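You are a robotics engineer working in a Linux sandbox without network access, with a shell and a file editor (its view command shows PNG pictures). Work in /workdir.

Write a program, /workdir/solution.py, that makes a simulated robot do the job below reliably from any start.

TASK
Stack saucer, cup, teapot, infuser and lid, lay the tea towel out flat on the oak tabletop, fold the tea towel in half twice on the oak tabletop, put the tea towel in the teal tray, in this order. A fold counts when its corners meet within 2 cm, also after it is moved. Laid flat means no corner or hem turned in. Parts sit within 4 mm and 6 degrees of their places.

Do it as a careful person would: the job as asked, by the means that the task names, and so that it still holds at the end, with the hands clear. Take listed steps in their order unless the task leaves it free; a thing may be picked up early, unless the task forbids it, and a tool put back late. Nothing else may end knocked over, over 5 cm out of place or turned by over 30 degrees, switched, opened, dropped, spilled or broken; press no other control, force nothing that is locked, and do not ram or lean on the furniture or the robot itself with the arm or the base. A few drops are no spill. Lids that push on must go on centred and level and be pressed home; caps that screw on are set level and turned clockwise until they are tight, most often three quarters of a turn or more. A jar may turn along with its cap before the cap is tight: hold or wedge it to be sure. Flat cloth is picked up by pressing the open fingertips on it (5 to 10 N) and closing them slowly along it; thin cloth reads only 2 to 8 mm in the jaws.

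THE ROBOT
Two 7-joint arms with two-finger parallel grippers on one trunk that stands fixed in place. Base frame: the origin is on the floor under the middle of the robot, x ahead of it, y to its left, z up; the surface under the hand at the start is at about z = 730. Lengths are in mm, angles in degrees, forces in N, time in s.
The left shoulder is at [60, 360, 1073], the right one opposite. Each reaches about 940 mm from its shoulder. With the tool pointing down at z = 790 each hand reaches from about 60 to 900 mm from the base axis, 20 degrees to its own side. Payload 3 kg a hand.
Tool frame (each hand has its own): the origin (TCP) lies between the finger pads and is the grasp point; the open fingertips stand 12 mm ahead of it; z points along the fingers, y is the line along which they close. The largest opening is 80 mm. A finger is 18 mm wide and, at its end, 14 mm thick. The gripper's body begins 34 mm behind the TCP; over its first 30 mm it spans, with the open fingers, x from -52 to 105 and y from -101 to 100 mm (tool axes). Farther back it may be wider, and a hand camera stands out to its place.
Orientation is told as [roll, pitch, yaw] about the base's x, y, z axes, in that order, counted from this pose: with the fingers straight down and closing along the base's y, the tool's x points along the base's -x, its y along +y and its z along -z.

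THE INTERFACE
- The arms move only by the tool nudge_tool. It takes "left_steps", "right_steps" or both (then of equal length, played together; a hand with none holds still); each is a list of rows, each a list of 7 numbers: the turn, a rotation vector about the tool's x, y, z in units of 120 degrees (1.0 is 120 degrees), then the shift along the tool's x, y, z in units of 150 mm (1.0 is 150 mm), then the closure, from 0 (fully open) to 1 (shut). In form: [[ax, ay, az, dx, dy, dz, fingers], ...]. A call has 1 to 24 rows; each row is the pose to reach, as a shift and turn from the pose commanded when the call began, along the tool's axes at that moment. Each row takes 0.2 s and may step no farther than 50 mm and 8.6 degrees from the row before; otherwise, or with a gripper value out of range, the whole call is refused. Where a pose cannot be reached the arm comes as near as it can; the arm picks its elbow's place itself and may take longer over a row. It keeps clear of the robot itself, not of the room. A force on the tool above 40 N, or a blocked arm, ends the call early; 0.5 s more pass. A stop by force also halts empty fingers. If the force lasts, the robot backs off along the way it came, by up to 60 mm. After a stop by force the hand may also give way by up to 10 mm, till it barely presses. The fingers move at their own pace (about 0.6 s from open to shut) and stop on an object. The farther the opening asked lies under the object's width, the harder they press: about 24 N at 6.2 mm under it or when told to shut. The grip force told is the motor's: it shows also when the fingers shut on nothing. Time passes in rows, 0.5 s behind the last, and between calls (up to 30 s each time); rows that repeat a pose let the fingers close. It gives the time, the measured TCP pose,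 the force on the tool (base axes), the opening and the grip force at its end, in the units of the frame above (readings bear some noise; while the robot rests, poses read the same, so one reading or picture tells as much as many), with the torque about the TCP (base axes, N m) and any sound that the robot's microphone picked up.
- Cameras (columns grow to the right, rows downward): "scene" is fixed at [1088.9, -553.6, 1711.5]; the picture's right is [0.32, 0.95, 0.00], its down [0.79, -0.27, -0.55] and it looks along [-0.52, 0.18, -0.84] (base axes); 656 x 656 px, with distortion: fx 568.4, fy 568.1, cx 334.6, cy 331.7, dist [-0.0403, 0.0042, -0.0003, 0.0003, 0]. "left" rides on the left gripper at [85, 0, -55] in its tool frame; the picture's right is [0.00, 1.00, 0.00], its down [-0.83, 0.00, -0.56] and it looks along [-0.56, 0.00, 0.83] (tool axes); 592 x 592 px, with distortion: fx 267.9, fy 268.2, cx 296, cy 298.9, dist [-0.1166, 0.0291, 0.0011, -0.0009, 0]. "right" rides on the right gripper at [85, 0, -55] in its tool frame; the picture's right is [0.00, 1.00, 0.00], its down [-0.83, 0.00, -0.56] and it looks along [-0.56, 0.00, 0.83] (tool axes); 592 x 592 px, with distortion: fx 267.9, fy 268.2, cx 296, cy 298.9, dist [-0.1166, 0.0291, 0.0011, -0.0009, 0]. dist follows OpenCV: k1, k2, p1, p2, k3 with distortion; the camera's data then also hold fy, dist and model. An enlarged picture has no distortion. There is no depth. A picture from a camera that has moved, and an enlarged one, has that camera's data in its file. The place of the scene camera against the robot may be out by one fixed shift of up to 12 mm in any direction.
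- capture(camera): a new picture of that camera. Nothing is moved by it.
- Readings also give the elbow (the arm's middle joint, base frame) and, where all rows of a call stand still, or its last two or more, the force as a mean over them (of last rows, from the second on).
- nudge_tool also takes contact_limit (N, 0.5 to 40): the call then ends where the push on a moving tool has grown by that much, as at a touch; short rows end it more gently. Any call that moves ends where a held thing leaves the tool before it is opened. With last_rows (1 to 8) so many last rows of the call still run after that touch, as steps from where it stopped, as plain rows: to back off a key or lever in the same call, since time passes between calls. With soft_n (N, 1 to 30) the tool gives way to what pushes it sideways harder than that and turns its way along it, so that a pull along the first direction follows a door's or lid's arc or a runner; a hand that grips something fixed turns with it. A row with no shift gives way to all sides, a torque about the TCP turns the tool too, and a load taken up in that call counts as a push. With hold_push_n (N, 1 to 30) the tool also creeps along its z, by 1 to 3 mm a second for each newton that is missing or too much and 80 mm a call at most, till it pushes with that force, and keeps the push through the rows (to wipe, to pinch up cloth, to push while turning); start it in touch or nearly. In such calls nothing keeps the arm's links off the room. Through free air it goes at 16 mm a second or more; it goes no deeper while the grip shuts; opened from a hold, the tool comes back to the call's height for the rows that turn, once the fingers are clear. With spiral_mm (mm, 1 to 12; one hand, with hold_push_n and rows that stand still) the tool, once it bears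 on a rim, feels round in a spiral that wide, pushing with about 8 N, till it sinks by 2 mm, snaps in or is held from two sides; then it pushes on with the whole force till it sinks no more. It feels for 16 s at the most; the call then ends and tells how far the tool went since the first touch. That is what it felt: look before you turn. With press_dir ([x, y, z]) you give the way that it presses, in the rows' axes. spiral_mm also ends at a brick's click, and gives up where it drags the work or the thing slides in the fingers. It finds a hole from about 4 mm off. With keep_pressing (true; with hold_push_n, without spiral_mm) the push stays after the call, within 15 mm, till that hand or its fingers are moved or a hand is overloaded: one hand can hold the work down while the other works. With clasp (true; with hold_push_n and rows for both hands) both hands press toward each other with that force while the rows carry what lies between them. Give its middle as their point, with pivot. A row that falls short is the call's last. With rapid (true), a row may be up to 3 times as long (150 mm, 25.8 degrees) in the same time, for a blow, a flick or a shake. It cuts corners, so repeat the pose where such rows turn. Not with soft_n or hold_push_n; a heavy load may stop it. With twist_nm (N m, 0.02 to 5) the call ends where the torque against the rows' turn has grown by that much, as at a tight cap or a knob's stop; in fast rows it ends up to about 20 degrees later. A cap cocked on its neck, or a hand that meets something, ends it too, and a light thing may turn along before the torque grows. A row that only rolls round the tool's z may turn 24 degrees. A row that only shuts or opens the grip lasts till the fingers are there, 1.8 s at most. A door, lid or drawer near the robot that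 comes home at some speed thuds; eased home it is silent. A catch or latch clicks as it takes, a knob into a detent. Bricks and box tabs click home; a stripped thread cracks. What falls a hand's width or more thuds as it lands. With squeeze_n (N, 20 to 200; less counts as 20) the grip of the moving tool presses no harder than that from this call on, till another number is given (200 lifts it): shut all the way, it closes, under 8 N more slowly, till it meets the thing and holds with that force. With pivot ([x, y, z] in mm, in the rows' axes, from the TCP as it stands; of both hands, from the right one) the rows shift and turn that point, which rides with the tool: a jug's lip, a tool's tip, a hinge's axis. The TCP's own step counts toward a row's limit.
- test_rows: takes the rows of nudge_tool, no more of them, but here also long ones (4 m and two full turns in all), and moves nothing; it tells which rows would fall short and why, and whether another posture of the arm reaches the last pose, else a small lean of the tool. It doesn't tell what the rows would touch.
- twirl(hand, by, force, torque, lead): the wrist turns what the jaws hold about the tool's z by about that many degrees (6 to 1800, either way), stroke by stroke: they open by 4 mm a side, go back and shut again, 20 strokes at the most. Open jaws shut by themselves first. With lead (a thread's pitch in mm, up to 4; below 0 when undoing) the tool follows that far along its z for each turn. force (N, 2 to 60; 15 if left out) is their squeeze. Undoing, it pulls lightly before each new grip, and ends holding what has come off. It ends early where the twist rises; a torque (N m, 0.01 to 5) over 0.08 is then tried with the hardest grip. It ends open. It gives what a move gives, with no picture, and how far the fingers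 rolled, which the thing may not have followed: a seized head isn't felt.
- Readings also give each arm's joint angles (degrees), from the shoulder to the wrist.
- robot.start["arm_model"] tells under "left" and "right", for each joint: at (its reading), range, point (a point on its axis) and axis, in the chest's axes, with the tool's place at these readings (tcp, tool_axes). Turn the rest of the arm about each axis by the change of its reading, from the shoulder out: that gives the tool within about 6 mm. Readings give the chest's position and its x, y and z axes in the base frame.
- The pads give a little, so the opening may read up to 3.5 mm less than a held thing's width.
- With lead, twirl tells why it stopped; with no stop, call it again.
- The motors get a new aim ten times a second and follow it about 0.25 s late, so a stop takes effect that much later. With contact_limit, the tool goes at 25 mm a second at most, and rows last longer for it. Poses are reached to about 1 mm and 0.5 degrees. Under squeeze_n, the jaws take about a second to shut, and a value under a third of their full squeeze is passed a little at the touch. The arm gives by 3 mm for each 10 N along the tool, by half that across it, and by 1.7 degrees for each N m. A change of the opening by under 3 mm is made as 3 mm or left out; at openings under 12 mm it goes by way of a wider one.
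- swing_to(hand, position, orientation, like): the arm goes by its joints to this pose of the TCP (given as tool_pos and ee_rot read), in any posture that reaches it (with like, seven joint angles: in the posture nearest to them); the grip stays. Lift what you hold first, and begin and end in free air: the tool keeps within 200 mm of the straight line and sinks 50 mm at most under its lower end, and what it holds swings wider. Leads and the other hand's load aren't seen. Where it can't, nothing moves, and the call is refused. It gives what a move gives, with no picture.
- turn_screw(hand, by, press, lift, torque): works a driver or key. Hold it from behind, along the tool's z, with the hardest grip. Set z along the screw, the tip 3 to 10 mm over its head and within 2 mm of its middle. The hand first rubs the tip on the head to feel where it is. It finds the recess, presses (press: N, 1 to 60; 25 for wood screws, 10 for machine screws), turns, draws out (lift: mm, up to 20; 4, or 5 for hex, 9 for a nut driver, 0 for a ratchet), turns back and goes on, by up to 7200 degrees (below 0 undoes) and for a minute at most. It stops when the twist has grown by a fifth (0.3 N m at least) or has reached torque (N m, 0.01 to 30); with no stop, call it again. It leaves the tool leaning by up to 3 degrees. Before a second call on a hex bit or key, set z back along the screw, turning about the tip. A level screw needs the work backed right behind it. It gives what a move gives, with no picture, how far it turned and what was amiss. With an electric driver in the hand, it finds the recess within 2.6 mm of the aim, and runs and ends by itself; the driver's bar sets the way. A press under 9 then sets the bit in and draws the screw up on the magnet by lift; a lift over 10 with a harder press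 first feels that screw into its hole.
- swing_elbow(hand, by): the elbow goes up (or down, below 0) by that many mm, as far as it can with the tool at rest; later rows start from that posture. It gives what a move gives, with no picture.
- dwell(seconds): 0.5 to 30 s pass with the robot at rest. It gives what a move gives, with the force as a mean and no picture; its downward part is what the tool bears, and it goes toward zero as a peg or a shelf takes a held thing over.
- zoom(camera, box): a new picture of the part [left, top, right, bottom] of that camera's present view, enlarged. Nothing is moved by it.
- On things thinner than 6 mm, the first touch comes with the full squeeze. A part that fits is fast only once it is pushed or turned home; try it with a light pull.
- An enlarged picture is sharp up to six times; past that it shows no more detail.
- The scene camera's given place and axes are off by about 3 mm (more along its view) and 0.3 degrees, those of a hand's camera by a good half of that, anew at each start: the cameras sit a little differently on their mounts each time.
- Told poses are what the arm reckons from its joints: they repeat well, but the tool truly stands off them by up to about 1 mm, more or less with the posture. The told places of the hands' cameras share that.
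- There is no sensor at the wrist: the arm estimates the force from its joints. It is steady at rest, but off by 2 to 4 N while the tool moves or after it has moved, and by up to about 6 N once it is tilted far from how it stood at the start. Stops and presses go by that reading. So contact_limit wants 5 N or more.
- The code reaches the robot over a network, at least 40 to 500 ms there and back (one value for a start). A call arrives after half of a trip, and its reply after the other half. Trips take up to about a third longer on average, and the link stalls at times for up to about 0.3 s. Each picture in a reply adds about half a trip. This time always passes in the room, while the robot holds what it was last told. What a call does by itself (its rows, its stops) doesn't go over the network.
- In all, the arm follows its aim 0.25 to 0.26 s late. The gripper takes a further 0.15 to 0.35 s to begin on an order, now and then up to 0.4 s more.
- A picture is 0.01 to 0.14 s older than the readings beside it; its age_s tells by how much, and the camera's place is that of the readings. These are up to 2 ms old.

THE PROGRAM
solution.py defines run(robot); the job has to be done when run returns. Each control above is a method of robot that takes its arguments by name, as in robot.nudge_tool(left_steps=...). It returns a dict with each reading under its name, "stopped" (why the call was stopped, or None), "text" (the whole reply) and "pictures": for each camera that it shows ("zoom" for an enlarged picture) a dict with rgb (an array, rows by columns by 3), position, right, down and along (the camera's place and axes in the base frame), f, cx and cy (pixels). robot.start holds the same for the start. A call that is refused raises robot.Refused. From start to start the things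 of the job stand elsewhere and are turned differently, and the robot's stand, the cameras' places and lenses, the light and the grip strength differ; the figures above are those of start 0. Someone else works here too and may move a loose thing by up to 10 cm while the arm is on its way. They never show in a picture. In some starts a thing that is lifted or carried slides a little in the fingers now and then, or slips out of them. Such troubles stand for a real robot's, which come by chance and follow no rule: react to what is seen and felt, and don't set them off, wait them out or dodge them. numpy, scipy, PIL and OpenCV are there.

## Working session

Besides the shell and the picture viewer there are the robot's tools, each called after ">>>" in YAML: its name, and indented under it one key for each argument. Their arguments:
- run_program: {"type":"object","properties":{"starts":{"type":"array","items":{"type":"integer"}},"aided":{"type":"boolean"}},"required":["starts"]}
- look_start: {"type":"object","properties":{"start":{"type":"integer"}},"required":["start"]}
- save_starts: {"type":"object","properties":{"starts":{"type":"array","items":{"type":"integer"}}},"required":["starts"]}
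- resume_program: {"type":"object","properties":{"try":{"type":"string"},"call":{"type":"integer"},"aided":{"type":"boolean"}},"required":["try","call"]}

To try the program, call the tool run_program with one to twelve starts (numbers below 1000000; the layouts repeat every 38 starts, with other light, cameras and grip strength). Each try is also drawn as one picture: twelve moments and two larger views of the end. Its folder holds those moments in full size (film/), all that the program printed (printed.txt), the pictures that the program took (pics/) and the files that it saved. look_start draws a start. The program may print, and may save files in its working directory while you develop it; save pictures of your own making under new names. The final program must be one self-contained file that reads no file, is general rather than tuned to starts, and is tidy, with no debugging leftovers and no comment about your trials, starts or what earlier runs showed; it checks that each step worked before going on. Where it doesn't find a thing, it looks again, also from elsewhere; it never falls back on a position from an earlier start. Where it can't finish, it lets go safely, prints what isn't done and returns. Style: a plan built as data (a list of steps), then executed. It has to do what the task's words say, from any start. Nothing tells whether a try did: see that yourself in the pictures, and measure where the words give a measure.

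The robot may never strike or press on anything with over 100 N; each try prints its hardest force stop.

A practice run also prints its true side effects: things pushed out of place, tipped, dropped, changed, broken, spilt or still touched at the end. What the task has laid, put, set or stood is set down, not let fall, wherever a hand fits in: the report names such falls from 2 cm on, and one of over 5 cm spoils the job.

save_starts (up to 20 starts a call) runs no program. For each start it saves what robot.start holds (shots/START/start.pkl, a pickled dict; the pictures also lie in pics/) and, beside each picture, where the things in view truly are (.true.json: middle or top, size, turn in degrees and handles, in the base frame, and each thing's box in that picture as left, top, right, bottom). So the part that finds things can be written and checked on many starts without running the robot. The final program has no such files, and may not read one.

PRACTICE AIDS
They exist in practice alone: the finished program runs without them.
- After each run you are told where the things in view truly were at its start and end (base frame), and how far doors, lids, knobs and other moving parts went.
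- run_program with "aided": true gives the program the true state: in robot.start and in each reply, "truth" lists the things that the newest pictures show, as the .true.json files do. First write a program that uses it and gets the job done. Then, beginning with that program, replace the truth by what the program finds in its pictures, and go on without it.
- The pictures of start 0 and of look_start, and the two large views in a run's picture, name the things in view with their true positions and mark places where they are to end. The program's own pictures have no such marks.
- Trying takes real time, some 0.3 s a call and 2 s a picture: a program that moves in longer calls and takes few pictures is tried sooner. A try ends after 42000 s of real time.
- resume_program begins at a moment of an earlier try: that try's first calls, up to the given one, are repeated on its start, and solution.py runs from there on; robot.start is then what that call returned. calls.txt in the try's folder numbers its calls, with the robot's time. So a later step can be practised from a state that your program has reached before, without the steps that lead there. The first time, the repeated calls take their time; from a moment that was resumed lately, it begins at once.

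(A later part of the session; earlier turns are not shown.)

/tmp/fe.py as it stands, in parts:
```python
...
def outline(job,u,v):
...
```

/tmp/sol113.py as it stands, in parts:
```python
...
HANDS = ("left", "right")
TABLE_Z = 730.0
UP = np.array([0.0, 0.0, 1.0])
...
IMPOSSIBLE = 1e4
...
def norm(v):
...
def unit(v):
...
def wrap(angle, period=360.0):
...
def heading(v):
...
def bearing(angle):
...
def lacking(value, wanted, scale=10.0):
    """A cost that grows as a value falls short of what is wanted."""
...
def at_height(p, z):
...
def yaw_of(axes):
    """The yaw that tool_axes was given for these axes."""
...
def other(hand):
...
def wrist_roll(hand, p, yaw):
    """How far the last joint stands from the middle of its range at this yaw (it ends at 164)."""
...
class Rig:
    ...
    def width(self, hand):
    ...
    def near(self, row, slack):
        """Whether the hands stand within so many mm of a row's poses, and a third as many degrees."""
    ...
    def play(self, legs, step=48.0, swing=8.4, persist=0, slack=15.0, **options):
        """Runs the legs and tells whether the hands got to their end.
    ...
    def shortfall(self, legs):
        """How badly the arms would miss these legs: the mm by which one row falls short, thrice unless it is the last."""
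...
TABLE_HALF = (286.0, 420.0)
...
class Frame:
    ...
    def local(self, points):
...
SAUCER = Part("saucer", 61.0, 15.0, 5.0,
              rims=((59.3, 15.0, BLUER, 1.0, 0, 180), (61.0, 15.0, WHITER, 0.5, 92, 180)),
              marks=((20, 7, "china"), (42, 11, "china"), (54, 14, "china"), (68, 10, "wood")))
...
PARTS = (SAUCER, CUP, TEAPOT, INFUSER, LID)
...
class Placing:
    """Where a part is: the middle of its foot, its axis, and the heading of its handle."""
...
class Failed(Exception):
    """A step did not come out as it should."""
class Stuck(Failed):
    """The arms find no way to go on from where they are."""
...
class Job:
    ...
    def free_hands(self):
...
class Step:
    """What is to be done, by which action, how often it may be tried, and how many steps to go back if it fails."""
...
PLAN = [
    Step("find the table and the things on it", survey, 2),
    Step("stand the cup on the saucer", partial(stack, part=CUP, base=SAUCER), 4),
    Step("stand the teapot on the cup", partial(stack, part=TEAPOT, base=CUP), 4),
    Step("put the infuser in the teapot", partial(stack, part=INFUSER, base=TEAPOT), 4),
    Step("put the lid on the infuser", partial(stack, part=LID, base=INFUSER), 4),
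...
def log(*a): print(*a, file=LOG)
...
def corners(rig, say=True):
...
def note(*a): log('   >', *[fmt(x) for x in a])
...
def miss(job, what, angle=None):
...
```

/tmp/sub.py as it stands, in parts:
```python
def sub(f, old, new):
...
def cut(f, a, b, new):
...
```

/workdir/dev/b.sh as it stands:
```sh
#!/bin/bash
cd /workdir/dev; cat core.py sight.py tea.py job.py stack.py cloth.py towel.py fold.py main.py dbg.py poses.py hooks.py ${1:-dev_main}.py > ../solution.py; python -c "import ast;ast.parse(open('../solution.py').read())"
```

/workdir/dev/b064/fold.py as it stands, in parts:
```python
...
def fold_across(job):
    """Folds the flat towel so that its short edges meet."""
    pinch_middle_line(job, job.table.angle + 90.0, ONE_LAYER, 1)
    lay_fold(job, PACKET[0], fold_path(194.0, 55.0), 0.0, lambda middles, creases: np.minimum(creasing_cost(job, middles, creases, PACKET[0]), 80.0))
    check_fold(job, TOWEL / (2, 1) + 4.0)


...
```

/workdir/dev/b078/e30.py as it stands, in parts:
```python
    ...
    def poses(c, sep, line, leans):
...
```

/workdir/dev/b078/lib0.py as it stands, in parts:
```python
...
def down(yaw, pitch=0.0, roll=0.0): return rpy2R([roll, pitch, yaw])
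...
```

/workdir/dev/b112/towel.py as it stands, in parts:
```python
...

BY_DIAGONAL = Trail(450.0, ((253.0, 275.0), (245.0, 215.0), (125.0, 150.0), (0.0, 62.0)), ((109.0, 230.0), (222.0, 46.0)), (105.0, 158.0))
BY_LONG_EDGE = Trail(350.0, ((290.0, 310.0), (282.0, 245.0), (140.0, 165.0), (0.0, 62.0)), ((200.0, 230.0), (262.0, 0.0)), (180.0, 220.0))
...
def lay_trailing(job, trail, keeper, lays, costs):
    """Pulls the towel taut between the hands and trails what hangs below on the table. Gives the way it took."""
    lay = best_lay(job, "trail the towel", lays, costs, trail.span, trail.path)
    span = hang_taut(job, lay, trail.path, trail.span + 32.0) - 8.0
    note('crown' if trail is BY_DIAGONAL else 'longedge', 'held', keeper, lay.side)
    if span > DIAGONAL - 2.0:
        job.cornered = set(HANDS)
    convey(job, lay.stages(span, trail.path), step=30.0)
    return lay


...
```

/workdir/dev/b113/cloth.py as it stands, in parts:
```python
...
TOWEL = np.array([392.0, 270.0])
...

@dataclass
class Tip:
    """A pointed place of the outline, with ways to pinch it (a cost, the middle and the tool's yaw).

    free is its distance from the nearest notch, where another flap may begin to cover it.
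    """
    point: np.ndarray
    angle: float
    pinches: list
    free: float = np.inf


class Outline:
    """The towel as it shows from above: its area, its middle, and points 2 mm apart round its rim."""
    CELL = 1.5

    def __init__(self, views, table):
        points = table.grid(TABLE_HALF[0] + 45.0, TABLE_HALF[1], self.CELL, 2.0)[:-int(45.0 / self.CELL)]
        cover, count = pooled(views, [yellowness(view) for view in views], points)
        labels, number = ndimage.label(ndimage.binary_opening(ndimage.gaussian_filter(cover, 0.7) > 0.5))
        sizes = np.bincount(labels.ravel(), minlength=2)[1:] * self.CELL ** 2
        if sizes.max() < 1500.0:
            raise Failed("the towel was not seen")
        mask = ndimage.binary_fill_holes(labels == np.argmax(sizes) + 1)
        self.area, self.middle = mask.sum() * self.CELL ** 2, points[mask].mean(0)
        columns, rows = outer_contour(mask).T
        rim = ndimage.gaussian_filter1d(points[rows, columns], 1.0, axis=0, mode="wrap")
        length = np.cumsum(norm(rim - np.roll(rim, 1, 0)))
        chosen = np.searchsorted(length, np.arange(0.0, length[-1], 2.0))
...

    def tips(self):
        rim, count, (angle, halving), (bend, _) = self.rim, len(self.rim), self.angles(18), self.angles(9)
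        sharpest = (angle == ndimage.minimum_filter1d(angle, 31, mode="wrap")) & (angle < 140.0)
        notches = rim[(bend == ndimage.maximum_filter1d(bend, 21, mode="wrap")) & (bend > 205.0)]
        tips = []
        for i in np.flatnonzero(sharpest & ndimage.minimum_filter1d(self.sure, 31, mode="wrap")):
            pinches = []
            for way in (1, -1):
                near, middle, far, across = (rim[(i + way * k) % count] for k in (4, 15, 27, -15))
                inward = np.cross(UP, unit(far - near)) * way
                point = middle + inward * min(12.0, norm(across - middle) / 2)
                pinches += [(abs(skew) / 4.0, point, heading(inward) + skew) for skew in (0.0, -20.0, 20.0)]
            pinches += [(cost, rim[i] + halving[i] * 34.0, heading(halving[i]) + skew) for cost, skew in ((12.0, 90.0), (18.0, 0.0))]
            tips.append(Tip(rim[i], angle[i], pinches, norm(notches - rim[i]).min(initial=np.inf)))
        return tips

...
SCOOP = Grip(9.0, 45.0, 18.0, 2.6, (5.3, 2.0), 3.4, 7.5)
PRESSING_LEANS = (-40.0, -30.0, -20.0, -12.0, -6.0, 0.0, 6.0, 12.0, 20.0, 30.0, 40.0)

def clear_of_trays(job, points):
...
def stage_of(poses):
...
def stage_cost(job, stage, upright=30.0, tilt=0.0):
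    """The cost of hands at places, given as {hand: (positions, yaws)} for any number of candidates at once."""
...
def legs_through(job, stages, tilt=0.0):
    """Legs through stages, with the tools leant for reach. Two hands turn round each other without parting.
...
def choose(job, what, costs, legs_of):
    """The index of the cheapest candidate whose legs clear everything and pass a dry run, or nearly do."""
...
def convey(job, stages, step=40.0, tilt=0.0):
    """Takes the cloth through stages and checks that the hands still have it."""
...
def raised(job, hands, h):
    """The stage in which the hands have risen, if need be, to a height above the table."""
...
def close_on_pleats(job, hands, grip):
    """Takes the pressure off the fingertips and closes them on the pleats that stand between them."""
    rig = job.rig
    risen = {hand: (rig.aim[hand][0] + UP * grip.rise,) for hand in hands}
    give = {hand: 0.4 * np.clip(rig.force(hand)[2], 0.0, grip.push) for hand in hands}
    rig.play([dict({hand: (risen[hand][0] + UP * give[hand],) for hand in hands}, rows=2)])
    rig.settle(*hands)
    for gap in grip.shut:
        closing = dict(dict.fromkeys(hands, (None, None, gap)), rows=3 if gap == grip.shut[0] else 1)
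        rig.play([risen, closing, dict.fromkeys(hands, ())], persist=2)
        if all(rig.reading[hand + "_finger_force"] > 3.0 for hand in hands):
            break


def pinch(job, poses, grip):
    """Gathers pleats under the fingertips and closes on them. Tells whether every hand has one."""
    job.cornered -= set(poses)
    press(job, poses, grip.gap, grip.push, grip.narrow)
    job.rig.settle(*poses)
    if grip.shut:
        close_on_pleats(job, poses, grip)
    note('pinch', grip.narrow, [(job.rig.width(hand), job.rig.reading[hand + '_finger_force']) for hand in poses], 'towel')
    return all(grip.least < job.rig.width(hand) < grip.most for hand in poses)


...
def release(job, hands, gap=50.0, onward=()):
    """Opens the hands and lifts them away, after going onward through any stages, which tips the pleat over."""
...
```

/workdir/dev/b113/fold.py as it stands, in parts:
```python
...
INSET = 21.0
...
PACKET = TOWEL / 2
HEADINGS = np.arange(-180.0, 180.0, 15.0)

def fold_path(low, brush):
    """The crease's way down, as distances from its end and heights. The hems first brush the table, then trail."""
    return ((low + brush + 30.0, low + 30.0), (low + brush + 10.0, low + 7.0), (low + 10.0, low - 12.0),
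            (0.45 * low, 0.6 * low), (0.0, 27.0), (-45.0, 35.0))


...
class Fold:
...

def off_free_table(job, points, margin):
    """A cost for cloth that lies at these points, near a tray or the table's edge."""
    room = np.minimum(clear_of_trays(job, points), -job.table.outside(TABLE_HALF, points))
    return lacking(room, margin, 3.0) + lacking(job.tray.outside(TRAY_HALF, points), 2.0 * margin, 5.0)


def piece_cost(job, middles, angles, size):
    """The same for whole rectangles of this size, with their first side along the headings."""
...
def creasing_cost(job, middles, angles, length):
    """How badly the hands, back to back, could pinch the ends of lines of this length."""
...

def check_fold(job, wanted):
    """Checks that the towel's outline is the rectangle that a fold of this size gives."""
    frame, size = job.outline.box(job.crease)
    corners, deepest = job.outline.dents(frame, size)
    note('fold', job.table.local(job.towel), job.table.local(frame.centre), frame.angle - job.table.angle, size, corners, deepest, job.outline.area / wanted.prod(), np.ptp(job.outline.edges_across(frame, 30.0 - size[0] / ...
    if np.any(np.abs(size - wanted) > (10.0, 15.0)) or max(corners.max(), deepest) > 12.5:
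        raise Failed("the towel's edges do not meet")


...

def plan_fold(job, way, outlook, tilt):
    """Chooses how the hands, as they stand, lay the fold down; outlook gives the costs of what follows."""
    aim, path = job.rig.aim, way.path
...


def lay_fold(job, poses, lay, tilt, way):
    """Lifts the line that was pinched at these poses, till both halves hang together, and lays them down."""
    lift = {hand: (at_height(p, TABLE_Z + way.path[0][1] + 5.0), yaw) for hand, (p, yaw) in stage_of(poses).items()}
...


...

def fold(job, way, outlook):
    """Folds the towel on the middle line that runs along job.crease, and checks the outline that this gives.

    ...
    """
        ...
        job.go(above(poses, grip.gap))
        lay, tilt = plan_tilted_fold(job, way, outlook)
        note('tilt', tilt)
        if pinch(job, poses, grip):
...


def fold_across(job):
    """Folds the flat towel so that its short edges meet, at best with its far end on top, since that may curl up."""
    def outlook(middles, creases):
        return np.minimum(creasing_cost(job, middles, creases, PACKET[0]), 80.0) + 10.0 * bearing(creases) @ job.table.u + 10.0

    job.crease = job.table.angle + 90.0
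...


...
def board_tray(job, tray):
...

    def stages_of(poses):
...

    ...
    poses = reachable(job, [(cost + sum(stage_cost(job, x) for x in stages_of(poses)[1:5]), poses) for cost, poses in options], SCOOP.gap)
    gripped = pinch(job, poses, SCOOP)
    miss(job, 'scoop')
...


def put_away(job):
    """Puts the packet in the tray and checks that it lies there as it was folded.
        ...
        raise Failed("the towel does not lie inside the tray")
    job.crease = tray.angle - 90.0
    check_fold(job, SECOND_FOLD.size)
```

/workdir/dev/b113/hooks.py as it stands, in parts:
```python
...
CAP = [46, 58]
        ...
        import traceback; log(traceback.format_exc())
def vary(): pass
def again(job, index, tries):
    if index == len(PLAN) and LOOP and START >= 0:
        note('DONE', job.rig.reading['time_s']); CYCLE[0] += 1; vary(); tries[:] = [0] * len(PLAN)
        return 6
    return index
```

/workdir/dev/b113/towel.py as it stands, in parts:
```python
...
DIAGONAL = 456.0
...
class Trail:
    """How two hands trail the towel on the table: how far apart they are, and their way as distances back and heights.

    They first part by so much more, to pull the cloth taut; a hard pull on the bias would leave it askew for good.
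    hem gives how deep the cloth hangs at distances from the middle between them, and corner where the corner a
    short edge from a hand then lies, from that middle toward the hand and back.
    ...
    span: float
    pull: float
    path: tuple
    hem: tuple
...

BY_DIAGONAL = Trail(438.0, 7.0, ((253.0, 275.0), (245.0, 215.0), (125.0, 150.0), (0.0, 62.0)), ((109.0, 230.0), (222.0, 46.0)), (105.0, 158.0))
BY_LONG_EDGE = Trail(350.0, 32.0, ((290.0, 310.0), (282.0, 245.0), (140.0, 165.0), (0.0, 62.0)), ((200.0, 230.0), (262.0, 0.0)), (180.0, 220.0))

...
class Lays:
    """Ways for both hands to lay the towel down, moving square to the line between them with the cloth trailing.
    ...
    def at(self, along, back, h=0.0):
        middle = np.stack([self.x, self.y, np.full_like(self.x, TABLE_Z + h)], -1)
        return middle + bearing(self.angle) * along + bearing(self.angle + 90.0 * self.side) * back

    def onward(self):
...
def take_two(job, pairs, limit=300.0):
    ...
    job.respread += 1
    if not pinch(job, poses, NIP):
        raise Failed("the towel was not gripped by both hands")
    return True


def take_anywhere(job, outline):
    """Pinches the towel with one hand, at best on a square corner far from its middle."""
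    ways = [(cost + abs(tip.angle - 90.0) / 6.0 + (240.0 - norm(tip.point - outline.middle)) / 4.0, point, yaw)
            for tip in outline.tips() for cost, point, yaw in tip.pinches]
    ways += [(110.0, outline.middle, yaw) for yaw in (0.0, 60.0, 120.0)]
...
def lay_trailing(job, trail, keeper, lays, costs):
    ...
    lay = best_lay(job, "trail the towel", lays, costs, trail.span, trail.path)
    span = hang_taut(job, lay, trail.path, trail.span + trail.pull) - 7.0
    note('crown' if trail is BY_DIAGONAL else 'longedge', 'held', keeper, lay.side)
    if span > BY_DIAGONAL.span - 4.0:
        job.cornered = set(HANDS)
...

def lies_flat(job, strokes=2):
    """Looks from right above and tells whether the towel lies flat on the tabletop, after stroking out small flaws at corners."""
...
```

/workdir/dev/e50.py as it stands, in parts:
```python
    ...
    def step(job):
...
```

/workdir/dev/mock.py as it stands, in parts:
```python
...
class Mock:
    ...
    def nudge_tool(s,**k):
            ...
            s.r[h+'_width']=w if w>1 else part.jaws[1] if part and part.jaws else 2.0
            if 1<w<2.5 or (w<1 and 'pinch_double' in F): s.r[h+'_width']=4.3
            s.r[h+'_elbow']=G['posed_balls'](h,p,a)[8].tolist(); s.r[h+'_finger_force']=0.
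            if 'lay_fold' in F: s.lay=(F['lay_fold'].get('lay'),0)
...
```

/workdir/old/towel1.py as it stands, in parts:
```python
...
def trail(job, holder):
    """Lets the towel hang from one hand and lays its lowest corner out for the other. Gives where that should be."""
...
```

```bash
cd /workdir; cat > /tmp/ed1.py <<'E'
exec(open('/tmp/sub.py').read())
# ---- cloth
sub('cloth.py','    def tips(self):\n','    def tips(self, depth=30.0):\n        """The outline\'s tips, to be pinched so far from their points."""\n')
sub('cloth.py','''(rim[(i + way * k) % count] for k in (4, 15, 27, -15))''','''(rim[(i + way * k) % count] for k in (along - 11, along, along + 12, -along))''')
sub('cloth.py','''        tips = []
        for i in np.flatnonzero(sharpest''','''        tips, along = [], int(depth / 2)
        for i in np.flatnonzero(sharpest''')
sub('cloth.py','halving[i] * 34.0,','halving[i] * (depth + 4.0),')
cut('cloth.py','@dataclass\nclass Grip','PRESSING_LEANS','''@dataclass
class Grip:
    """How to pinch: the push, the fingers' gap when set down and when the pleat stands, their rise then, and the last gap.

    A hard squeeze makes layers slide on each other, so a fold's grip is gentle. A pleat that reads thinner than least,
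    or gives less than the force firm, has not taken every layer; one thicker than most has doubled.
    """
    push: float
    gap: float
    narrow: float
    rise: float = 0.0
    shut: float = None
    least: float = 0.6
    most: float = np.inf
    firm: float = 0.0


NIP = Grip(9.0, 42.0, 14.0, 2.6, 0.0)
WIDE_NIP = Grip(9.0, 56.0, 16.0, 2.6, 0.0)
ONE_LAYER = Grip(9.0, 50.0, 18.0, 3.1, 3.1)
TWO_LAYERS = Grip(16.0, 54.0, 20.0, 2.0, 1.5, 2.9, 9.0)
PRESSED = Grip(9.0, 54.0, 0.01, least=3.3, most=9.0)
SCOOP = Grip(9.0, 45.0, 18.0, 2.6, 4.0, 3.4, 7.5, 9.0)
''')
cut('cloth.py','    for gap in grip.shut:','def pinch(job','''    rig.play([risen, dict(dict.fromkeys(hands, (None, None, grip.shut)), rows=3), dict.fromkeys(hands, ())], persist=2)


def has_pleat(job, hand, grip):
    return grip.least < job.rig.width(hand) < grip.most and job.rig.reading[hand + "_finger_force"] >= grip.firm


''')
sub('cloth.py','    if grip.shut:\n','    if grip.shut is not None:\n')
sub('cloth.py','    return all(grip.least < job.rig.width(hand) < grip.most for hand in poses)','    return all(has_pleat(job, hand, grip) for hand in poses)')
# ---- towel
sub('towel.py','''    They first part by so much more, to pull the cloth taut; a hard pull on the bias would leave it askew for good.
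''','')
sub('towel.py','    pull: float\n','')
sub('towel.py','Trail(438.0, 7.0,','Trail(450.0,')
sub('towel.py','Trail(350.0, 32.0,','Trail(350.0,')
sub('towel.py','trail.span + trail.pull) - 7.0','trail.span + 32.0) - 8.0')
sub('towel.py','span > BY_DIAGONAL.span - 4.0','span > DIAGONAL - 2.0')
sub('towel.py','bearing(self.angle + 90.0 * self.side) * back','bearing(self.angle + 90.0 * self.side) * np.asarray(back)[..., None]')
sub('towel.py','''    if not pinch(job, poses, NIP):
        raise Failed("the towel was not gripped by both hands")
    return True
''','''    pinch(job, poses, NIP)
    for hand in job.free_hands():
        (p, axes), inward = poses[hand], unit(poses[other(hand)][0] - poses[hand][0])
        release(job, [hand])
        if not pinch(job, {hand: (p + inward * 12.0, axes)}, WIDE_NIP):
            raise Failed("the towel was not gripped by both hands")
    return True
''')
sub('towel.py','''    """Pinches the towel with one hand, at best on a square corner far from its middle."""''','''    """Pinches the towel with one hand, at best near a square corner far from its middle.

    Cloth keeps a crease where it has hung from a pinch, and a corner is too light to flatten one: so not too near.
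    """''')
sub('towel.py','for tip in outline.tips() for cost, point, yaw in tip.pinches]','for tip in outline.tips(66.0) for cost, point, yaw in tip.pinches]')
sub('towel.py','def lies_flat(job, strokes=2):','def lies_flat(job, strokes=1):')
# ---- fold
cut('fold.py','def fold_path','def off_free_table','''@dataclass
class Fold:
    """How a fold is made: the grips to try and how far in from each end, and the size that it gives."""
    grips: tuple
    insets: tuple
    size: np.ndarray
    brush: float

    def over_edge(self, edge, level=58.0):
        """The crease's way down, as distances back from its end and heights, with the table's near edge so far back.

        The hems hang beyond that edge and are drawn up over it, so that no curled corner gets tucked under.
        """
        return ((edge + 32.0, self.size[0] + 22.0), (edge + 32.0, level + 22.0), (edge - 40.0, level + 2.0),
                (22.0, level - 2.0), (0.0, 27.0), (-45.0, 35.0))

    def on_top(self):
        """The same where the hands do not get to the edge. The hems first brush the table, then trail."""
        low = 1.17 * self.size[0] - 42.0
        return ((low + self.brush + 30.0, low + 30.0), (low + self.brush + 10.0, low + 7.0), (low + 10.0, low - 12.0),
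                (0.45 * low, 0.6 * low), (0.0, 27.0), (-45.0, 35.0))


FIRST_FOLD = Fold((ONE_LAYER, ONE_LAYER), (INSET, INSET), TOWEL / (2, 1) + 4.0, 55.0)
SECOND_FOLD = Fold((TWO_LAYERS, TWO_LAYERS, PRESSED, TWO_LAYERS, PRESSED), (INSET + 5.0, INSET - 4.0), PACKET[::-1] + 4.0, 85.0)


''')
cut('fold.py','def plan_fold','def fold(job','''def plan_fold(job, way, outlook, tilt, over_edge):
    """Chooses how the hands, as they stand, lay the fold down: the lay and its path. outlook gives the costs of what follows."""
    aim = job.rig.aim
    line = aim["right"][0] - aim["left"][0]
    span = norm(line)
    headings, sides = ((-90.0,), (-1.0,)) if over_edge else (HEADINGS, (1.0, -1.0))
    pitch = 10.0 if over_edge else 20.0
    grid = np.meshgrid(np.arange(-260.0, 201.0, 20.0), np.arange(-160.0, 141.0, pitch), headings, sides)
    u, v, angle, side = (x.ravel() for x in grid)
    grips = [yaw_of(aim[hand][1]) - heading(line) for hand in HANDS]
    lays = Lays(*job.table.at(u, v).T[:2], job.table.angle + angle, side, *grips)

    def path_of(lays):
        return way.over_edge(job.table.local(lays.at(0.0, 0.0))[..., 0] + TABLE_HALF[0]) if over_edge else way.on_top()

    turned, swept = np.abs(wrap(lays.angle - heading(line))), way.size[0] if over_edge else way.on_top()[1][0]
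    costs = turned / 6.0 + norm(lays.at(0.0, swept) - at_height(aim["left"][0] + line / 2, TABLE_Z)) / 25.0
    costs += piece_cost(job, lays.at(0.0, (swept - 10.0) / 2), lays.angle, (span + 2 * INSET, swept + 10.0))
    if over_edge:
        costs += lacking(clear_of_trays(job, job.table.at(-150.0, v)), span / 2 + INSET + 16.0, 3.0)
        costs += IMPOSSIBLE * (u + TABLE_HALF[0] < way.size[0] + 24.0)
    best = np.flatnonzero((costs < 100.0) & (turned < 125.0))
    if not len(best):
        raise Stuck("no room was found to lay the fold down")
    lays = lays[best]
    stages = lays.stages(span, path_of(lays))
    costs = costs[best] + sum(stage_cost(job, stages[i], upright, tilt * lays.side)
                              for i, upright in ((0, 50.0), (1, 50.0), (2, 300.0), (3, 150.0), (4, 150.0), (5, 10.0))) / 2
    for hand in HANDS:
        roll = wrist_roll(hand, *stages[0][hand]) - wrist_roll(hand, aim[hand][0], yaw_of(aim[hand][1]))
        costs += IMPOSSIBLE * (np.abs(roll) > 170.0)
    costs += outlook(lays.at(0.0, way.size[0] / 2 - 20.0), lays.onward())
    lift = raised(job, HANDS, way.size[0] + 27.0)
    lay = lays[choose(job, "lay the fold down", costs,
                      lambda i: legs_through(job, [lift] + lays[i].stages(span, path_of(lays[i])), tilt * lays[i].side))]
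    return lay, path_of(lay)


def lay_fold(job, poses, lay, path, tilt):
    """Lifts the line that was pinched at these poses, till both halves hang together, and lays them down."""
    lift = {hand: (at_height(p, TABLE_Z + path[0][1] + 5.0), yaw) for hand, (p, yaw) in stage_of(poses).items()}
    *stages, tipping = lay.stages(norm(lift["left"][0] - lift["right"][0]), path)
    convey(job, [lift] + stages, 28.0, tilt * lay.side); miss(job, 'down', lay.onward()); variants(job, lay, path, tilt, norm(lift["left"][0] - lift["right"][0]))
    release(job, HANDS, 24.0, [tipping])


def plan_tilted_fold(job, way, outlook):
    """The lay, the path and the tilt for a fold, with less of a tilt where the arms leave no room for it.

    The half that comes to lie below takes the longer way round the bend at the table. Tools that are tilted toward
    the trailing cloth add a bend the other way, which evens that out.
    """
    for tilt, over_edge in ((35.0, True), (22.0, True), (35.0, False), (24.0, False), (10.0, False)):
        with suppress(Stuck):
            return (*plan_fold(job, way, outlook, tilt, over_edge), tilt)
    raise Stuck("no way was found to lay the fold down")


''')
sub('fold.py','''        lay, tilt = plan_tilted_fold(job, way, outlook)
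        note('tilt', tilt)''','''        lay, path, tilt = plan_tilted_fold(job, way, outlook)
        note('tilt', tilt, 'edge' if path[0][0] == path[1][0] else 'top', job.table.local(lay.at(0.0, 0.0)))''')
sub('fold.py','lay_fold(job, poses, lay, tilt, way)\n    job.towel','lay_fold(job, poses, lay, path, tilt)\n    job.towel')
sub('fold.py','''    """Folds the flat towel so that its short edges meet, at best with its far end on top, since that may curl up."""
    def outlook(middles, creases):
        return np.minimum(creasing_cost(job, middles, creases, PACKET[0]), 80.0) + 10.0 * bearing(creases) @ job.table.u + 10.0
''','''    """Folds the flat towel so that its short edges meet."""
    def outlook(middles, creases):
        return np.minimum(creasing_cost(job, middles, creases, PACKET[0]), 80.0)
''')
cut('fold.py','    gripped = pinch(job, poses, SCOOP)','def put_away','''    stages = stages_of(poses)
    gripped = pinch(job, poses, SCOOP)
    miss(job, 'scoop')
    if gripped:
        job.rig.play(legs_through(job, stages[:1]), step=20.0, persist=2)
        gripped = job.rig.reading[hand + "_finger_force"] > SCOOP.firm / 2
        note('lifted', job.rig.width(hand), job.rig.reading[hand + "_finger_force"])
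        convey(job, stages[1:] if gripped else [stage_of(poses)], step=20.0); miss(job, 'in'); note('carried', job.rig.width(hand), job.rig.reading[hand + "_finger_force"])
    if gripped:
        job.towel = tray.centre
    release(job, [hand], 26.0)
    return gripped


''')
sub('fold.py','def check_fold(job, wanted):','def check_fold(job, wanted, dent=12.5):')
sub('fold.py','''    if np.any(np.abs(size - wanted) > (10.0, 15.0)) or max(corners.max(), deepest) > 12.5:''','''    if np.any(np.abs(size - wanted) > (11.5, 15.0)) or corners.max() > dent or deepest > dent - 2.0:''')
sub('fold.py','def check_fold(job, wanted, dent=12.5):','def check_fold(job, wanted, dent=14.0):')
sub('fold.py','''    job.crease = tray.angle - 90.0
    check_fold(job, SECOND_FOLD.size)''','''    job.crease = tray.angle - 90.0
    check_fold(job, SECOND_FOLD.size, 10.5)''')
E
python /tmp/ed1.py
cat > dev/x60.py <<'E'

def skip_tea(job):
    foot = job.placings[SAUCER].foot.copy()
    for part, placing in list(job.placings.items()):
        if part is not SAUCER: job.placings[replace(part, name=part.name + ' loose')] = placing
    z = 0.0
    for part in PARTS: job.placings[part] = Placing(foot + UP * z, UP, job.placings[part].handle); z += part.seat
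PLAN[1:6] = [Step('skip', skip_tea, 1)]
def variants(job, lay, path, tilt, span):
    way = FIRST_FOLD if span > 195 else SECOND_FOLD
    if path[0][0] != path[1][0] or not VARY: return
    edge = path[0][0] - 32.0
    for name, p, t in (('top', way.on_top(), tilt), ('low', way.over_edge(edge, 32.0), 12.0), ('high', way.over_edge(edge, 76.0), 48.0), ('std', path, tilt))[(way is FIRST_FOLD) * 3:]:
        if way is FIRST_FOLD: break
        stages = [lay.stages(span, ((60.0, path[0][1] + 5.0),))[0]] + lay.stages(span, p)[:-1]
        if job.rig.shortfall(legs_through(job, stages, t * lay.side)) < 30:
            convey(job, stages, 28.0, t * lay.side); miss(job, 'v_' + name, lay.onward())
_run = run
def run(robot):
    try: _run(robot)
    except Exception:
        import traceback; log(traceback.format_exc())
VARY = True
CAP[:] = [22, 34]
E
python - <<'E'
exec(open('/tmp/sub.py').read())
sub('hooks.py','        return 6\n','        return [step.action for step in PLAN].index(lay_flat)\n')
sub('hooks.py','def vary(): pass\n','def vary(): pass\ndef variants(*a): pass\n')
E
bash dev/b.sh x60; sed -i "s/'pinch_double' in F/'fold_again' in F/" dev/mock.py; python - <<'E'
s=open('/workdir/dev/mock.py').read()
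s=s.replace("s.r[h+'_finger_force']=0.","s.r[h+'_finger_force']=20. if w<4.5 else 0.")
open('/workdir/dev/mock.py','w').write(s)
E
cd /tmp; nproc; for n in 3 0 4 26 32 9; do (python /workdir/dev/mock.py $n -v > /tmp/m$n.txt 2>&1 &) ; done; sleep 100; for n in 3 0 4 26 32 9; do grep -E "choose lay the fold|tilt|FAILED|Trace|Error|state|within|boarding" /tmp/m$n.txt | cut -c1-170; done
```

```text
2
   > FAILED lay the tea towel out flat a corner or hem of the towel is turned in 224.40
   > within 15.69 [-79.5, -60.0, 0.0] 90.00 True
   > choose lay the fold down 707.37 -3.64 inf 
   > choose lay the fold down 711.20 -1.48 inf 
   > choose lay the fold down 718.38 -2.34 inf 
   > choose lay the fold down 728.55 -3.10 inf 
   > choose lay the fold down 773.53 -2.27 inf 
   > choose lay the fold down 875.10 -11.46 inf 
   > choose lay the fold down 991.91 -1.19 inf 
   > choose lay the fold down 1168.42 -1.00 inf 
   > choose lay the fold down 1365.95 -1.19 inf 
   > choose lay the fold down 1512.20 -11.38 inf 
   > choose lay the fold down 2091.15 -17.98 inf 
   > choose lay the fold down 2817.53 -23.86 inf 
   > choose lay the fold down 3878.52 -34.70 inf 
   > choose lay the fold down 204.85 4.60 inf 
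   > choose lay the fold down 225.54 -2.64 inf 
   > choose lay the fold down 274.33 4.65 inf 
   > choose lay the fold down 285.33 7.82 inf 
   > choose lay the fold down 353.37 4.66 inf 
   > choose lay the fold down 368.07 -12.78 inf 
   > choose lay the fold down 444.44 -12.84 inf 
   > choose lay the fold down 500.73 -4.52 inf 
   > choose lay the fold down 622.95 4.96 inf 
   > choose lay the fold down 841.39 5.21 inf 
   > choose lay the fold down 1266.21 0.51 inf 
   > choose lay the fold down 1953.29 -35.07 inf 
   > choose lay the fold down 2859.52 -37.06 inf 
   > choose lay the fold down 32.88 21.41 0 ((l [84.0, 76.0, 35.0] -90) (r [85.0, -156.0, 35.0] 90))
   > tilt 35.00 top [40.0, -40.0, 0.0]
   > within 31.95 [-39.8, -39.7, 0.0] 0.03 True
   > choose lay the fold down 62.17 13.82 0 ((l [85.0, 8.0, 35.0] -89) (r [84.0, -148.0, 35.0] 90))
   > tilt 35.00 edge [40.0, -70.0, 0.0]
   > boarding 34.35 0.53 [70.0, 229.5, 0.0] 90.02
3 state put_away sim s 488 calls 239 cpu 90
   > FAILED lay the tea towel out flat a corner or hem of the towel is turned in 216.40
   > within 146.75 [-78.7, -3.0, 0.0] 90.01 True
   > choose lay the fold down 1537.93 -0.73 inf 
   > choose lay the fold down 1596.78 -2.58 inf 
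   > choose lay the fold down 1659.41 -2.58 inf 
   > choose lay the fold down 1660.70 0.04 inf 
   > choose lay the fold down 2925.85 -7.36 inf 
   > choose lay the fold down 3058.80 4.51 inf 
   > choose lay the fold down 3607.69 2.48 inf 
   > choose lay the fold down 5560.16 -3.13 inf 
   > choose lay the fold down 8072.77 -10.13 inf 
   > choose lay the fold down 9022.80 -12.39 inf 
   > choose lay the fold down 1344.03 -2.58 inf 
   > choose lay the fold down 1375.31 -1.60 inf 
   > choose lay the fold down 1460.63 -2.58 inf 
   > choose lay the fold down 1590.53 -1.60 inf 
   > choose lay the fold down 2143.52 -6.40 inf 
   > choose lay the fold down 2653.46 -1.48 inf 
   > choose lay the fold down 3311.29 2.48 inf 
   > choose lay the fold down 4075.49 -12.81 inf 
   > choose lay the fold down 4957.88 -2.42 inf 
   > choose lay the fold down 7470.47 -13.16 inf 
   > choose lay the fold down 362.68 9.83 0 ((l [-305.0, 76.0, 35.0] 99) (r [-305.0, -156.0, 35.0] -89))
   > tilt 35.00 top [-260.0, -40.0, 0.0]
   > within 162.52 [-100.0, -20.0, 0.0] -194.95 False
   > choose lay the fold down 413.28 -2.21 inf 
   > choose lay the fold down 423.78 1.47 inf 
   > choose lay the fold down 425.19 -0.85 inf 
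   > choose lay the fold down 430.03 2.10 inf 
   > choose lay the fold down 594.55 0.17 inf 
   > choose lay the fold down 617.04 -1.23 inf 
   > choose lay the fold down 666.95 1.59 inf 
   > choose lay the fold down 812.89 -0.44 inf 
   > choose lay the fold down 1255.02 0.25 inf 
   > choose lay the fold down 2644.78 -1.62 inf 
   > choose lay the fold down 6390.31 4.52 inf 
   > choose lay the fold down 309.89 8.33 0 ((l [-35.0, 78.0, 35.0] 90) (r [-35.0, -78.0, 35.0] 89))
   > tilt 22.00 edge [-80.0, 0.0, 0.0]
   > boarding 57.50 2.72 [-50.1, 299.9, 0.0] 89.97
0 state put_away sim s 542 calls 262 cpu 81
   > FAILED lay the tea towel out flat a corner or hem of the towel is turned in 209.80
   > within 520.49 [-140.0, -20.0, 0.0] 0.03 False
   > choose lay the fold down 7376.58 -63.81 inf 
   > choose lay the fold down 7869.41 -60.55 inf 
   > choose lay the fold down 8810.40 -60.75 inf 
   > choose lay the fold down 8967.74 -29.52 inf 
   > choose lay the fold down 9940.13 -38.76 inf 
   > choose lay the fold down 7300.98 -63.67 inf 
   > choose lay the fold down 7711.44 -60.36 inf 
   > choose lay the fold down 8654.75 -60.56 inf 
   > choose lay the fold down 8861.08 -29.58 inf 
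   > choose lay the fold down 9608.13 -37.43 inf 
   > choose lay the fold down 9831.79 -38.75 inf 
   > choose lay the fold down 3606.18 -59.21 inf 
   > choose lay the fold down 4170.05 -59.33 inf 
   > choose lay the fold down 4606.59 -59.46 inf 
   > choose lay the fold down 5067.30 -71.51 inf 
   > choose lay the fold down 6977.14 -32.57 inf 
   > choose lay the fold down 7302.30 -34.44 inf 
   > choose lay the fold down 8473.68 -34.79 inf 
   > FAILED fold the tea towel in half no way was found to lay the fold down 345.20
   > within 520.51 [-140.0, -20.0, 0.0] 180.03 False
   > choose lay the fold down 7374.37 -63.79 inf 
   > choose lay the fold down 7868.67 -60.53 inf 
   > choose lay the fold down 8808.84 -60.73 inf 
   > choose lay the fold down 8966.34 -29.51 inf 
   > choose lay the fold down 9938.95 -38.79 inf 
   > choose lay the fold down 7298.77 -63.65 inf 
   > choose lay the fold down 7710.70 -60.35 inf 
   > choose lay the fold down 8653.20 -60.55 inf 
   > choose lay the fold down 8859.75 -29.56 inf 
   > choose lay the fold down 9607.84 -37.42 inf 
   > choose lay the fold down 9831.28 -38.78 inf 
   > choose lay the fold down 3605.45 -59.20 inf 
   > choose lay the fold down 4169.44 -59.32 inf 
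   > choose lay the fold down 4606.76 -59.45 inf 
   > choose lay the fold down 5066.34 -71.49 inf 
   > choose lay the fold down 6976.37 -32.55 inf 
   > choose lay the fold down
   > FAILED lay the tea towel out flat a corner or hem of the towel is turned in 222.00
   > within 130.09 [-78.8, -60.0, 0.0] 90.01 True
   > choose lay the fold down 720.54 -15.33 inf 
   > choose lay the fold down 745.13 -3.35 inf 
   > choose lay the fold down 789.74 -2.39 inf 
   > choose lay the fold down 790.97 -4.34 inf 
   > choose lay the fold down 836.16 -3.75 inf 
   > choose lay the fold down 887.82 -4.98 inf 
   > choose lay the fold down 1068.33 -1.33 inf 
   > choose lay the fold down 1158.57 -35.33 inf 
   > choose lay the fold down 1387.37 -1.99 inf 
   > choose lay the fold down 1541.22 -9.55 inf 
   > choose lay the fold down 2133.09 -20.03 inf 
   > choose lay the fold down 2793.82 -44.02 inf 
   > choose lay the fold down 3680.16 -69.24 inf 
   > choose lay the fold down 284.17 -10.11 inf 
   > choose lay the fold down 304.23 4.06 inf 
   > choose lay the fold down 345.56 -10.11 inf 
   > choose lay the fold down 371.44 7.31 inf 
   > choose lay the fold down 399.61 -30.11 inf 
   > choose lay the fold down 466.25 4.18 inf 
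   > choose lay the fold down 534.43 7.26 inf 
   > choose lay the fold down 587.11 0.46 inf 
   > choose lay the fold down 702.07 -1.21 inf 
   > choose lay the fold down 873.95 4.82 inf 
   > choose lay the fold down 1304.57 -30.11 inf 
   > choose lay the fold down 1977.20 -32.83 inf 
   > choose lay the fold down 2764.48 -37.53 inf 
   > choose lay the fold down 29.43 -15.33 inf 
   > choose lay the fold down 45.19 -15.33 inf 
   > choose lay the fold down 46.16 4.67 inf 
   > choose lay the fold down 62.69 4.67 inf 
   > choose lay the fold down 70.24 -15.33 inf 
   > choose lay the fold down 78.52 -15.33 inf 
   > choose lay the fold down 85.67 24.54 0 ((l [105.0, 76.0, 35.0] -90) (r [105.0, -156.0, 35.0] 90))
   > tilt 35.00 top [60.0, -40.0, 0.0]
   > within 47.92 [-20.2, -39.8, 0.0] -0.00 True
   > choose lay the fold down 96.55 11.39 inf 
   > choose lay the fold down 97.03 11.12 inf 
   > choose lay the fold down 97.58 11.43 inf 
   > choose lay the fold down 98.26 5.47 inf 
   > choose lay the fold down 99.66 14.14 inf 
   > choose lay the fold down 100.69 5.47 inf 
   > choose lay the fold down 106.91 -0.08 inf 
   > choose lay the fold down 111.08 2.95 inf 
   > choose lay the fold down 196.93 1.50 inf 
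   > choose lay the fold down 376.79 0.69 inf 
   > choose lay the fold down 684.38 -54.53 inf 
   > choose lay the fold down 1347.01 6.25 inf 
   > choose lay the fold down 1825.90 6.11 inf 
   > choose lay the fold down 3247.26 -4.79 inf 
   > choose lay the fold down 114.22 16.09 inf 
   > choose lay the fold down 114.63 16.09 inf 
   > choose lay the fold down 115.10 17.61 inf 
   > choose lay the fold down 115.63 11.75 inf 
   > choose lay the fold down 116.12 11.12 inf 
   > choose lay the fold down 117.34 9.20 inf 
   > choose lay the fold down 118.70 12.12 inf 
   > choose lay the fold down 122.78 -10.80 inf 
   > choose lay the fold down 162.71 5.73 inf 
   > choose lay the fold down 294.56 -5.34 inf 
   > choose lay the fold down 582.69 1.27 inf 
   > choose lay the fold down 1157.41 -8.12 inf 
   > choose lay the fold down 1698.46 6.25 inf 
   > choose lay the fold down 2624.90 -87.22 inf 
   > choose lay the fold down 68.16 2.93 inf 
   > choose lay the fold down 68.16 17.61 inf 
   > choose lay the fold down 68.26 16.09 inf 
   > choose lay the fold down 68.61 5.47 inf 
   > choose lay the fold down 69.09 5.47 inf 
   > choose lay the fold down 70.20 5.28 inf 
   > choose lay the fold down 71.31 -8.88 inf 
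   > choose lay the fold down 72.68 16.09 inf 
   > choose lay the fold down 74.19 -14.53 inf 
   > choose lay the fold down 83.71 2.93 inf 
   > choose lay the fold down 134.76 -17.97 inf 
   > choose lay the fold down 235.15 7.61 inf 
   > choose lay the fold down 533.08 -36.48 inf 
   > choose lay the fold down 1027.31 3.73 inf 
   > choose lay the fold down 66.96 3.10 inf 
   > choose lay the fold down 68.16 17.61 inf 
   > choose lay the fold down 68.31 -16.90 inf 
   > choose lay the fold down 68.61 6.14 inf 
   > choose lay the fold down 69.36 16.09 inf 
   > choose lay the fold down 70.49 6.14 inf 
   > choose lay the fold down 71.58 -8.73 inf 
   > choose lay the fold down 72.68 16.09 inf 
   > choose lay the fold down 75.36 19.63 inf 
   > choose lay the fold down 78.02 19.63 inf 
   > choose lay the fold down 133.77 -36.90 inf 
   > choose lay the fold down 234.32 7.61 inf 
   > choose lay the fold down 529.82 1.27 inf 
   > choose lay the fold down 998.00 -10.39 inf 
   > choose lay the fold down 68.05 17.47 inf 
   > choose lay the fold down 68.27 -2.53 inf 
   > choose lay the fold down 68.61 23.89 inf 
   > choose lay the fold down 68.76 23.89 inf 
   > choose lay the fold down 72.35 13.96 inf 
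   > choose lay the fold down 72.74 23.89 inf 
   > choose lay the fold down 73.32 3.89 inf 
   > choose lay the fold down 76.38 13.96 inf 
   > choose lay the fold down 87.98 -2.53 inf 
   > choose lay the fold down 114.07 13.96 inf 
   > choose lay the fold down 125.70 18.59 inf 
   > choose lay the fold down 214.21 1.78 inf 
   > choose lay the fold down 340.09 7.59 inf 
   > choose lay the fold down 676.02 -52.74 inf 
   > FAILED fold the tea towel in half again no way was found to lay the fold down 349.40
   > FAILED lay the tea towel out flat float() argument must be a string or a real number, not 'NoneType' 388.20
    if s.state=='fold_across' or (s.state=='fold_again' and 'bring_within_reach' in F): return fr(199,275)
TypeError: float() argument must be a string or a real number, not 'NoneType'
   > FAILED lay the tea towel out flat float() argument must be a string or a real number, not 'NoneType' 405.20
    if s.state=='fold_across' or (s.state=='fold_again' and 'bring_within_reach' in F): return fr(199,275)
TypeError: float() argument must be a string or a real number, not 'NoneType'
   > FAILED lay the tea towel out flat float() argument must be a string or a real number, not 'NoneType' 422.20
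    if s.state=='fold_across' or (s.state=='fold_again' and 'bring_within_reach' in F): return fr(199,275)
TypeError: float() argument must be a string or a real number, not 'NoneType'
   > FAILED lay the tea towel out flat float() argument must be a string or a real number, not 'NoneType' 440.80
    if s.state=='fold_across' or (s.state=='fold_again' and 'bring_within_reach' in F): return fr(199,275)
TypeError: float() argument must be a string or a real number, not 'NoneType'
   > FAILED lay the tea towel out flat float() argument must be a string or a real number, not 'NoneType' 460.20
    if s.state=='fold_across' or (s.state=='fold_again' and 'bring_within_reach' in F): return fr(199,275)
TypeError: float() argument must be a string or a real number, not 'NoneType'
   > FAILED lay the tea towel out flat float() argument must be a string or a real number, not 'NoneType' 461.20
    if s.state=='fold_across' or (s.state=='fold_again' and 'bring_within_reach' in F): return fr(199,275)
TypeError: float() argument must be a string or a real number, not 'NoneType'
   > FAILED lay the tea towel out flat float() argument must be a string or a real number, not 'NoneType' 462.20
    if s.state=='fold_across' or (s.state=='fold_again' and 'bring_within_reach' in F): return fr(199,275)
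TypeError: float() argument must be a string or a real number, not 'NoneType'
   > FAILED lay the tea towel out flat float() argument must be a string or a real number, not 'NoneType' 463.20
    if s.state=='fold_across' or (s.state=='fold_again' and 'bring_within_reach' in F): return fr(199,275)
TypeError: float() argument must be a string or a real number, not 'NoneType'
   > FAILED lay the tea towel out flat float() argument must be a string or a real number, not 'NoneType' 464.20
    if s.state=='fold_across' or (s.state=='fold_again' and 'bring_within_reach' in F): return fr(199,275)
TypeError: float() argument must be a string or a real number, not 'NoneType'
   > FAILED lay the tea towel out flat float() argument must be a string or a real number, not 'NoneType' 465.20
    if s.state=='fold_across' or (s.state=='fold_again' and 'bring_within_reach' in F): return fr(199,275)
TypeError: float() argument must be a string or a real number, not 'NoneType'
   > FAILED lay the tea towel out flat float() argument must be a string or a real number, not 'NoneType' 466.20
    if s.state=='fold_across' or (s.state=='fold_again' and 'bring_within_reach' in F): return fr(199,275)
TypeError: float() argument must be a string or a real number, not 'NoneType'
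   > FAILED lay the tea towel out flat float() argument must be a string or a real number, not 'NoneType' 467.20
    if s.state=='fold_across' or (s.state=='fold_again' and 'bring_within_reach' in F): return fr(199,275)
TypeError: float() argument must be a string or a real number, not 'NoneType'
   > FAILED lay the tea towel out flat float() argument must be a string or a real number, not 'NoneType' 468.20
    if s.state=='fold_across' or (s.state=='fold_again' and 'bring_within_reach' in F): return fr(199,275)
TypeError: float() argument must be a string or a real number, not 'NoneType'
   > FAILED lay the tea towel out flat float() argument must be a string or a real number, not 'NoneType' 469.20
    if s.state=='fold_across' or (s.state=='fold_again' and 'bring_within_reach' in F): return fr(199,275)
TypeError: float() argument must be a string or a real number, not 'NoneType'
26 state fold_across sim s 475 calls 221 cpu 98
   > FAILED lay the tea towel out flat a corner or hem of the towel is turned in 213.00
   > within 113.43 [-78.7, -63.2, 0.0] 90.08 True
   > choose lay the fold down 2728.58 -18.47 inf 
   > choose lay the fold down 2811.82 -18.83 inf 
   > choose lay the fold down 2818.62 -18.56 inf 
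   > choose lay the fold down 2992.93 -16.50 inf 
   > choose lay the fold down 3106.36 -27.55 inf 
   > choose lay the fold down 3181.77 -26.90 inf 
   > choose lay the fold down 3276.50 -24.40 inf 
   > choose lay the fold down 3407.99 -26.49 inf 
   > choose lay the fold down 3738.96 -36.36 inf 
   > choose lay the fold down 4207.07 -32.58 inf 
   > choose lay the fold down 7117.51 -0.81 inf 
   > choose lay the fold down 2601.17 -30.53 inf 
   > choose lay the fold down 2633.52 -38.08 inf 
   > choose lay the fold down 2659.41 -37.30 inf 
   > choose lay the fold down 2706.42 -34.20 inf 
   > choose lay the fold down 2788.59 -29.87 inf 
   > choose lay the fold down 2824.25 -40.21 inf 
   > choose lay the fold down 2936.64 -31.89 inf 
   > choose lay the fold down 3181.55 -40.17 inf 
   > choose lay the fold down 3369.43 -34.69 inf 
   > choose lay the fold down 6846.01 -1.57 inf 
   > choose lay the fold down 7311.50 5.67 inf 
   > choose lay the fold down 8675.16 -4.29 inf 
   > choose lay the fold down 605.52 4.67 inf 
   > choose lay the fold down 621.38 0.10 inf 
   > choose lay the fold down 720.91 -1.26 inf 
   > choose lay the fold down 723.81 1.62 inf 
   > choose lay the fold down 845.55 6.48 inf 
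   > choose lay the fold down 863.83 4.07 inf 
   > choose lay the fold down 894.36 -4.35 inf 
   > choose lay the fold down 1079.35 -15.33 inf 
   > choose lay the fold down 1184.93 -2.52 inf 
   > choose lay the fold down 1491.31 0.17 inf 
   > choose lay the fold down 1901.01 -1.52 inf 
   > choose lay the fold down 2690.02 -0.79 inf 
   > choose lay the fold down 4215.14 -100.52 inf 
   > choose lay the fold down 7763.31 9.55 inf 
   > choose lay the fold down 605.29 5.34 inf 
   > choose lay the fold down 648.79 0.10 inf 
   > choose lay the fold down 705.58 -1.26 inf 
   > choose lay the fold down 737.41 1.62 inf 
   > choose lay the fold down 821.25 -4.41 inf 
   > choose lay the fold down 856.17 4.89 inf 
   > choose lay the fold down 920.28 6.35 inf 
   > choose lay the fold down 1129.28 7.37 inf 
   > choose lay the fold down 1283.66 -1.93 inf 
   > choose lay the fold down 1510.97 2.61 inf 
   > choose lay the fold down 1922.08 -2.61 inf 
   > choose lay the fold down 2731.68 -2.42 inf 
   > choose lay the fold down 4592.95 -29.44 inf 
   > choose lay the fold down 8254.75 -77.53 inf 
   > choose lay the fold down 127.49 18.20 0 ((l [105.0, 96.0, 35.0] -89) (r [105.0, -136.0, 35.0] 90))
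   > tilt 10.00 top [60.0, -20.0, 0.0]
   > within 82.55 [-20.3, -19.7, 0.0] -0.16 True
   > choose lay the fold down 501.46 1.99 inf 
   > choose lay the fold down 503.62 2.19 inf 
   > choose lay the fold down 506.20 -0.06 inf 
   > choose lay the fold down 509.46 1.82 inf 
   > choose lay the fold down 512.38 1.50 inf 
   > choose lay the fold down 514.02 -0.07 inf 
   > choose lay the fold down 524.41 1.91 inf 
   > choose lay the fold down 681.74 0.27 inf 
   > choose lay the fold down 696.46 -1.23 inf 
   > choose lay the fold down 836.76 2.99 inf 
   > choose lay the fold down 1594.44 -5.05 inf 
   > choose lay the fold down 3638.51 -21.92 inf 
   > choose lay the fold down 8136.63 -12.56 inf 
   > choose lay the fold down 439.13 8.19 0 ((l [-34.0, 79.0, 35.0] 90) (r [-34.0, -79.0, 35.0] 90))
   > tilt 22.00 edge [-80.0, 0.0, 0.0]
   > boarding 63.68 7.17 [-50.0, 300.1, 0.0] 89.94
32 state put_away sim s 494 calls 237 cpu 87
   > FAILED lay the tea towel out flat a corner or hem of the towel is turned in 225.60
   > within 21.71 [-80.2, -60.0, 0.0] 90.00 True
   > choose lay the fold down 834.10 -0.81 inf 
   > choose lay the fold down 840.35 -0.81 inf 
   > choose lay the fold down 976.50 -0.81 inf 
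   > choose lay the fold down 1026.92 -0.81 inf 
   > choose lay the fold down 1137.41 -0.81 inf 
   > choose lay the fold down 1266.36 -1.13 inf 
   > choose lay the fold down 1576.65 -10.35 inf 
   > choose lay the fold down 1736.47 -9.25 inf 
   > choose lay the fold down 2360.65 -16.39 inf 
   > choose lay the fold down 2778.86 -26.70 inf 
   > choose lay the fold down 3668.67 -27.36 inf 
   > choose lay the fold down 510.64 11.52 0 ((l [45.0, 56.0, 35.0] -90) (r [45.0, -176.0, 35.0] 89))
   > tilt 22.00 edge [-0.0, -60.0, 0.0]
   > within 14.96 [-79.7, -60.2, 0.0] 0.02 True
   > choose lay the fold down 113.41 16.47 0 ((l [4.0, 8.0, 35.0] -90) (r [5.0, -148.0, 35.0] 90))
   > tilt 35.00 edge [-40.0, -70.0, 0.0]
   > boarding 30.15 0.53 [-9.0, 230.4, 0.0] 90.03
9 state put_away sim s 500 calls 234 cpu 91
```

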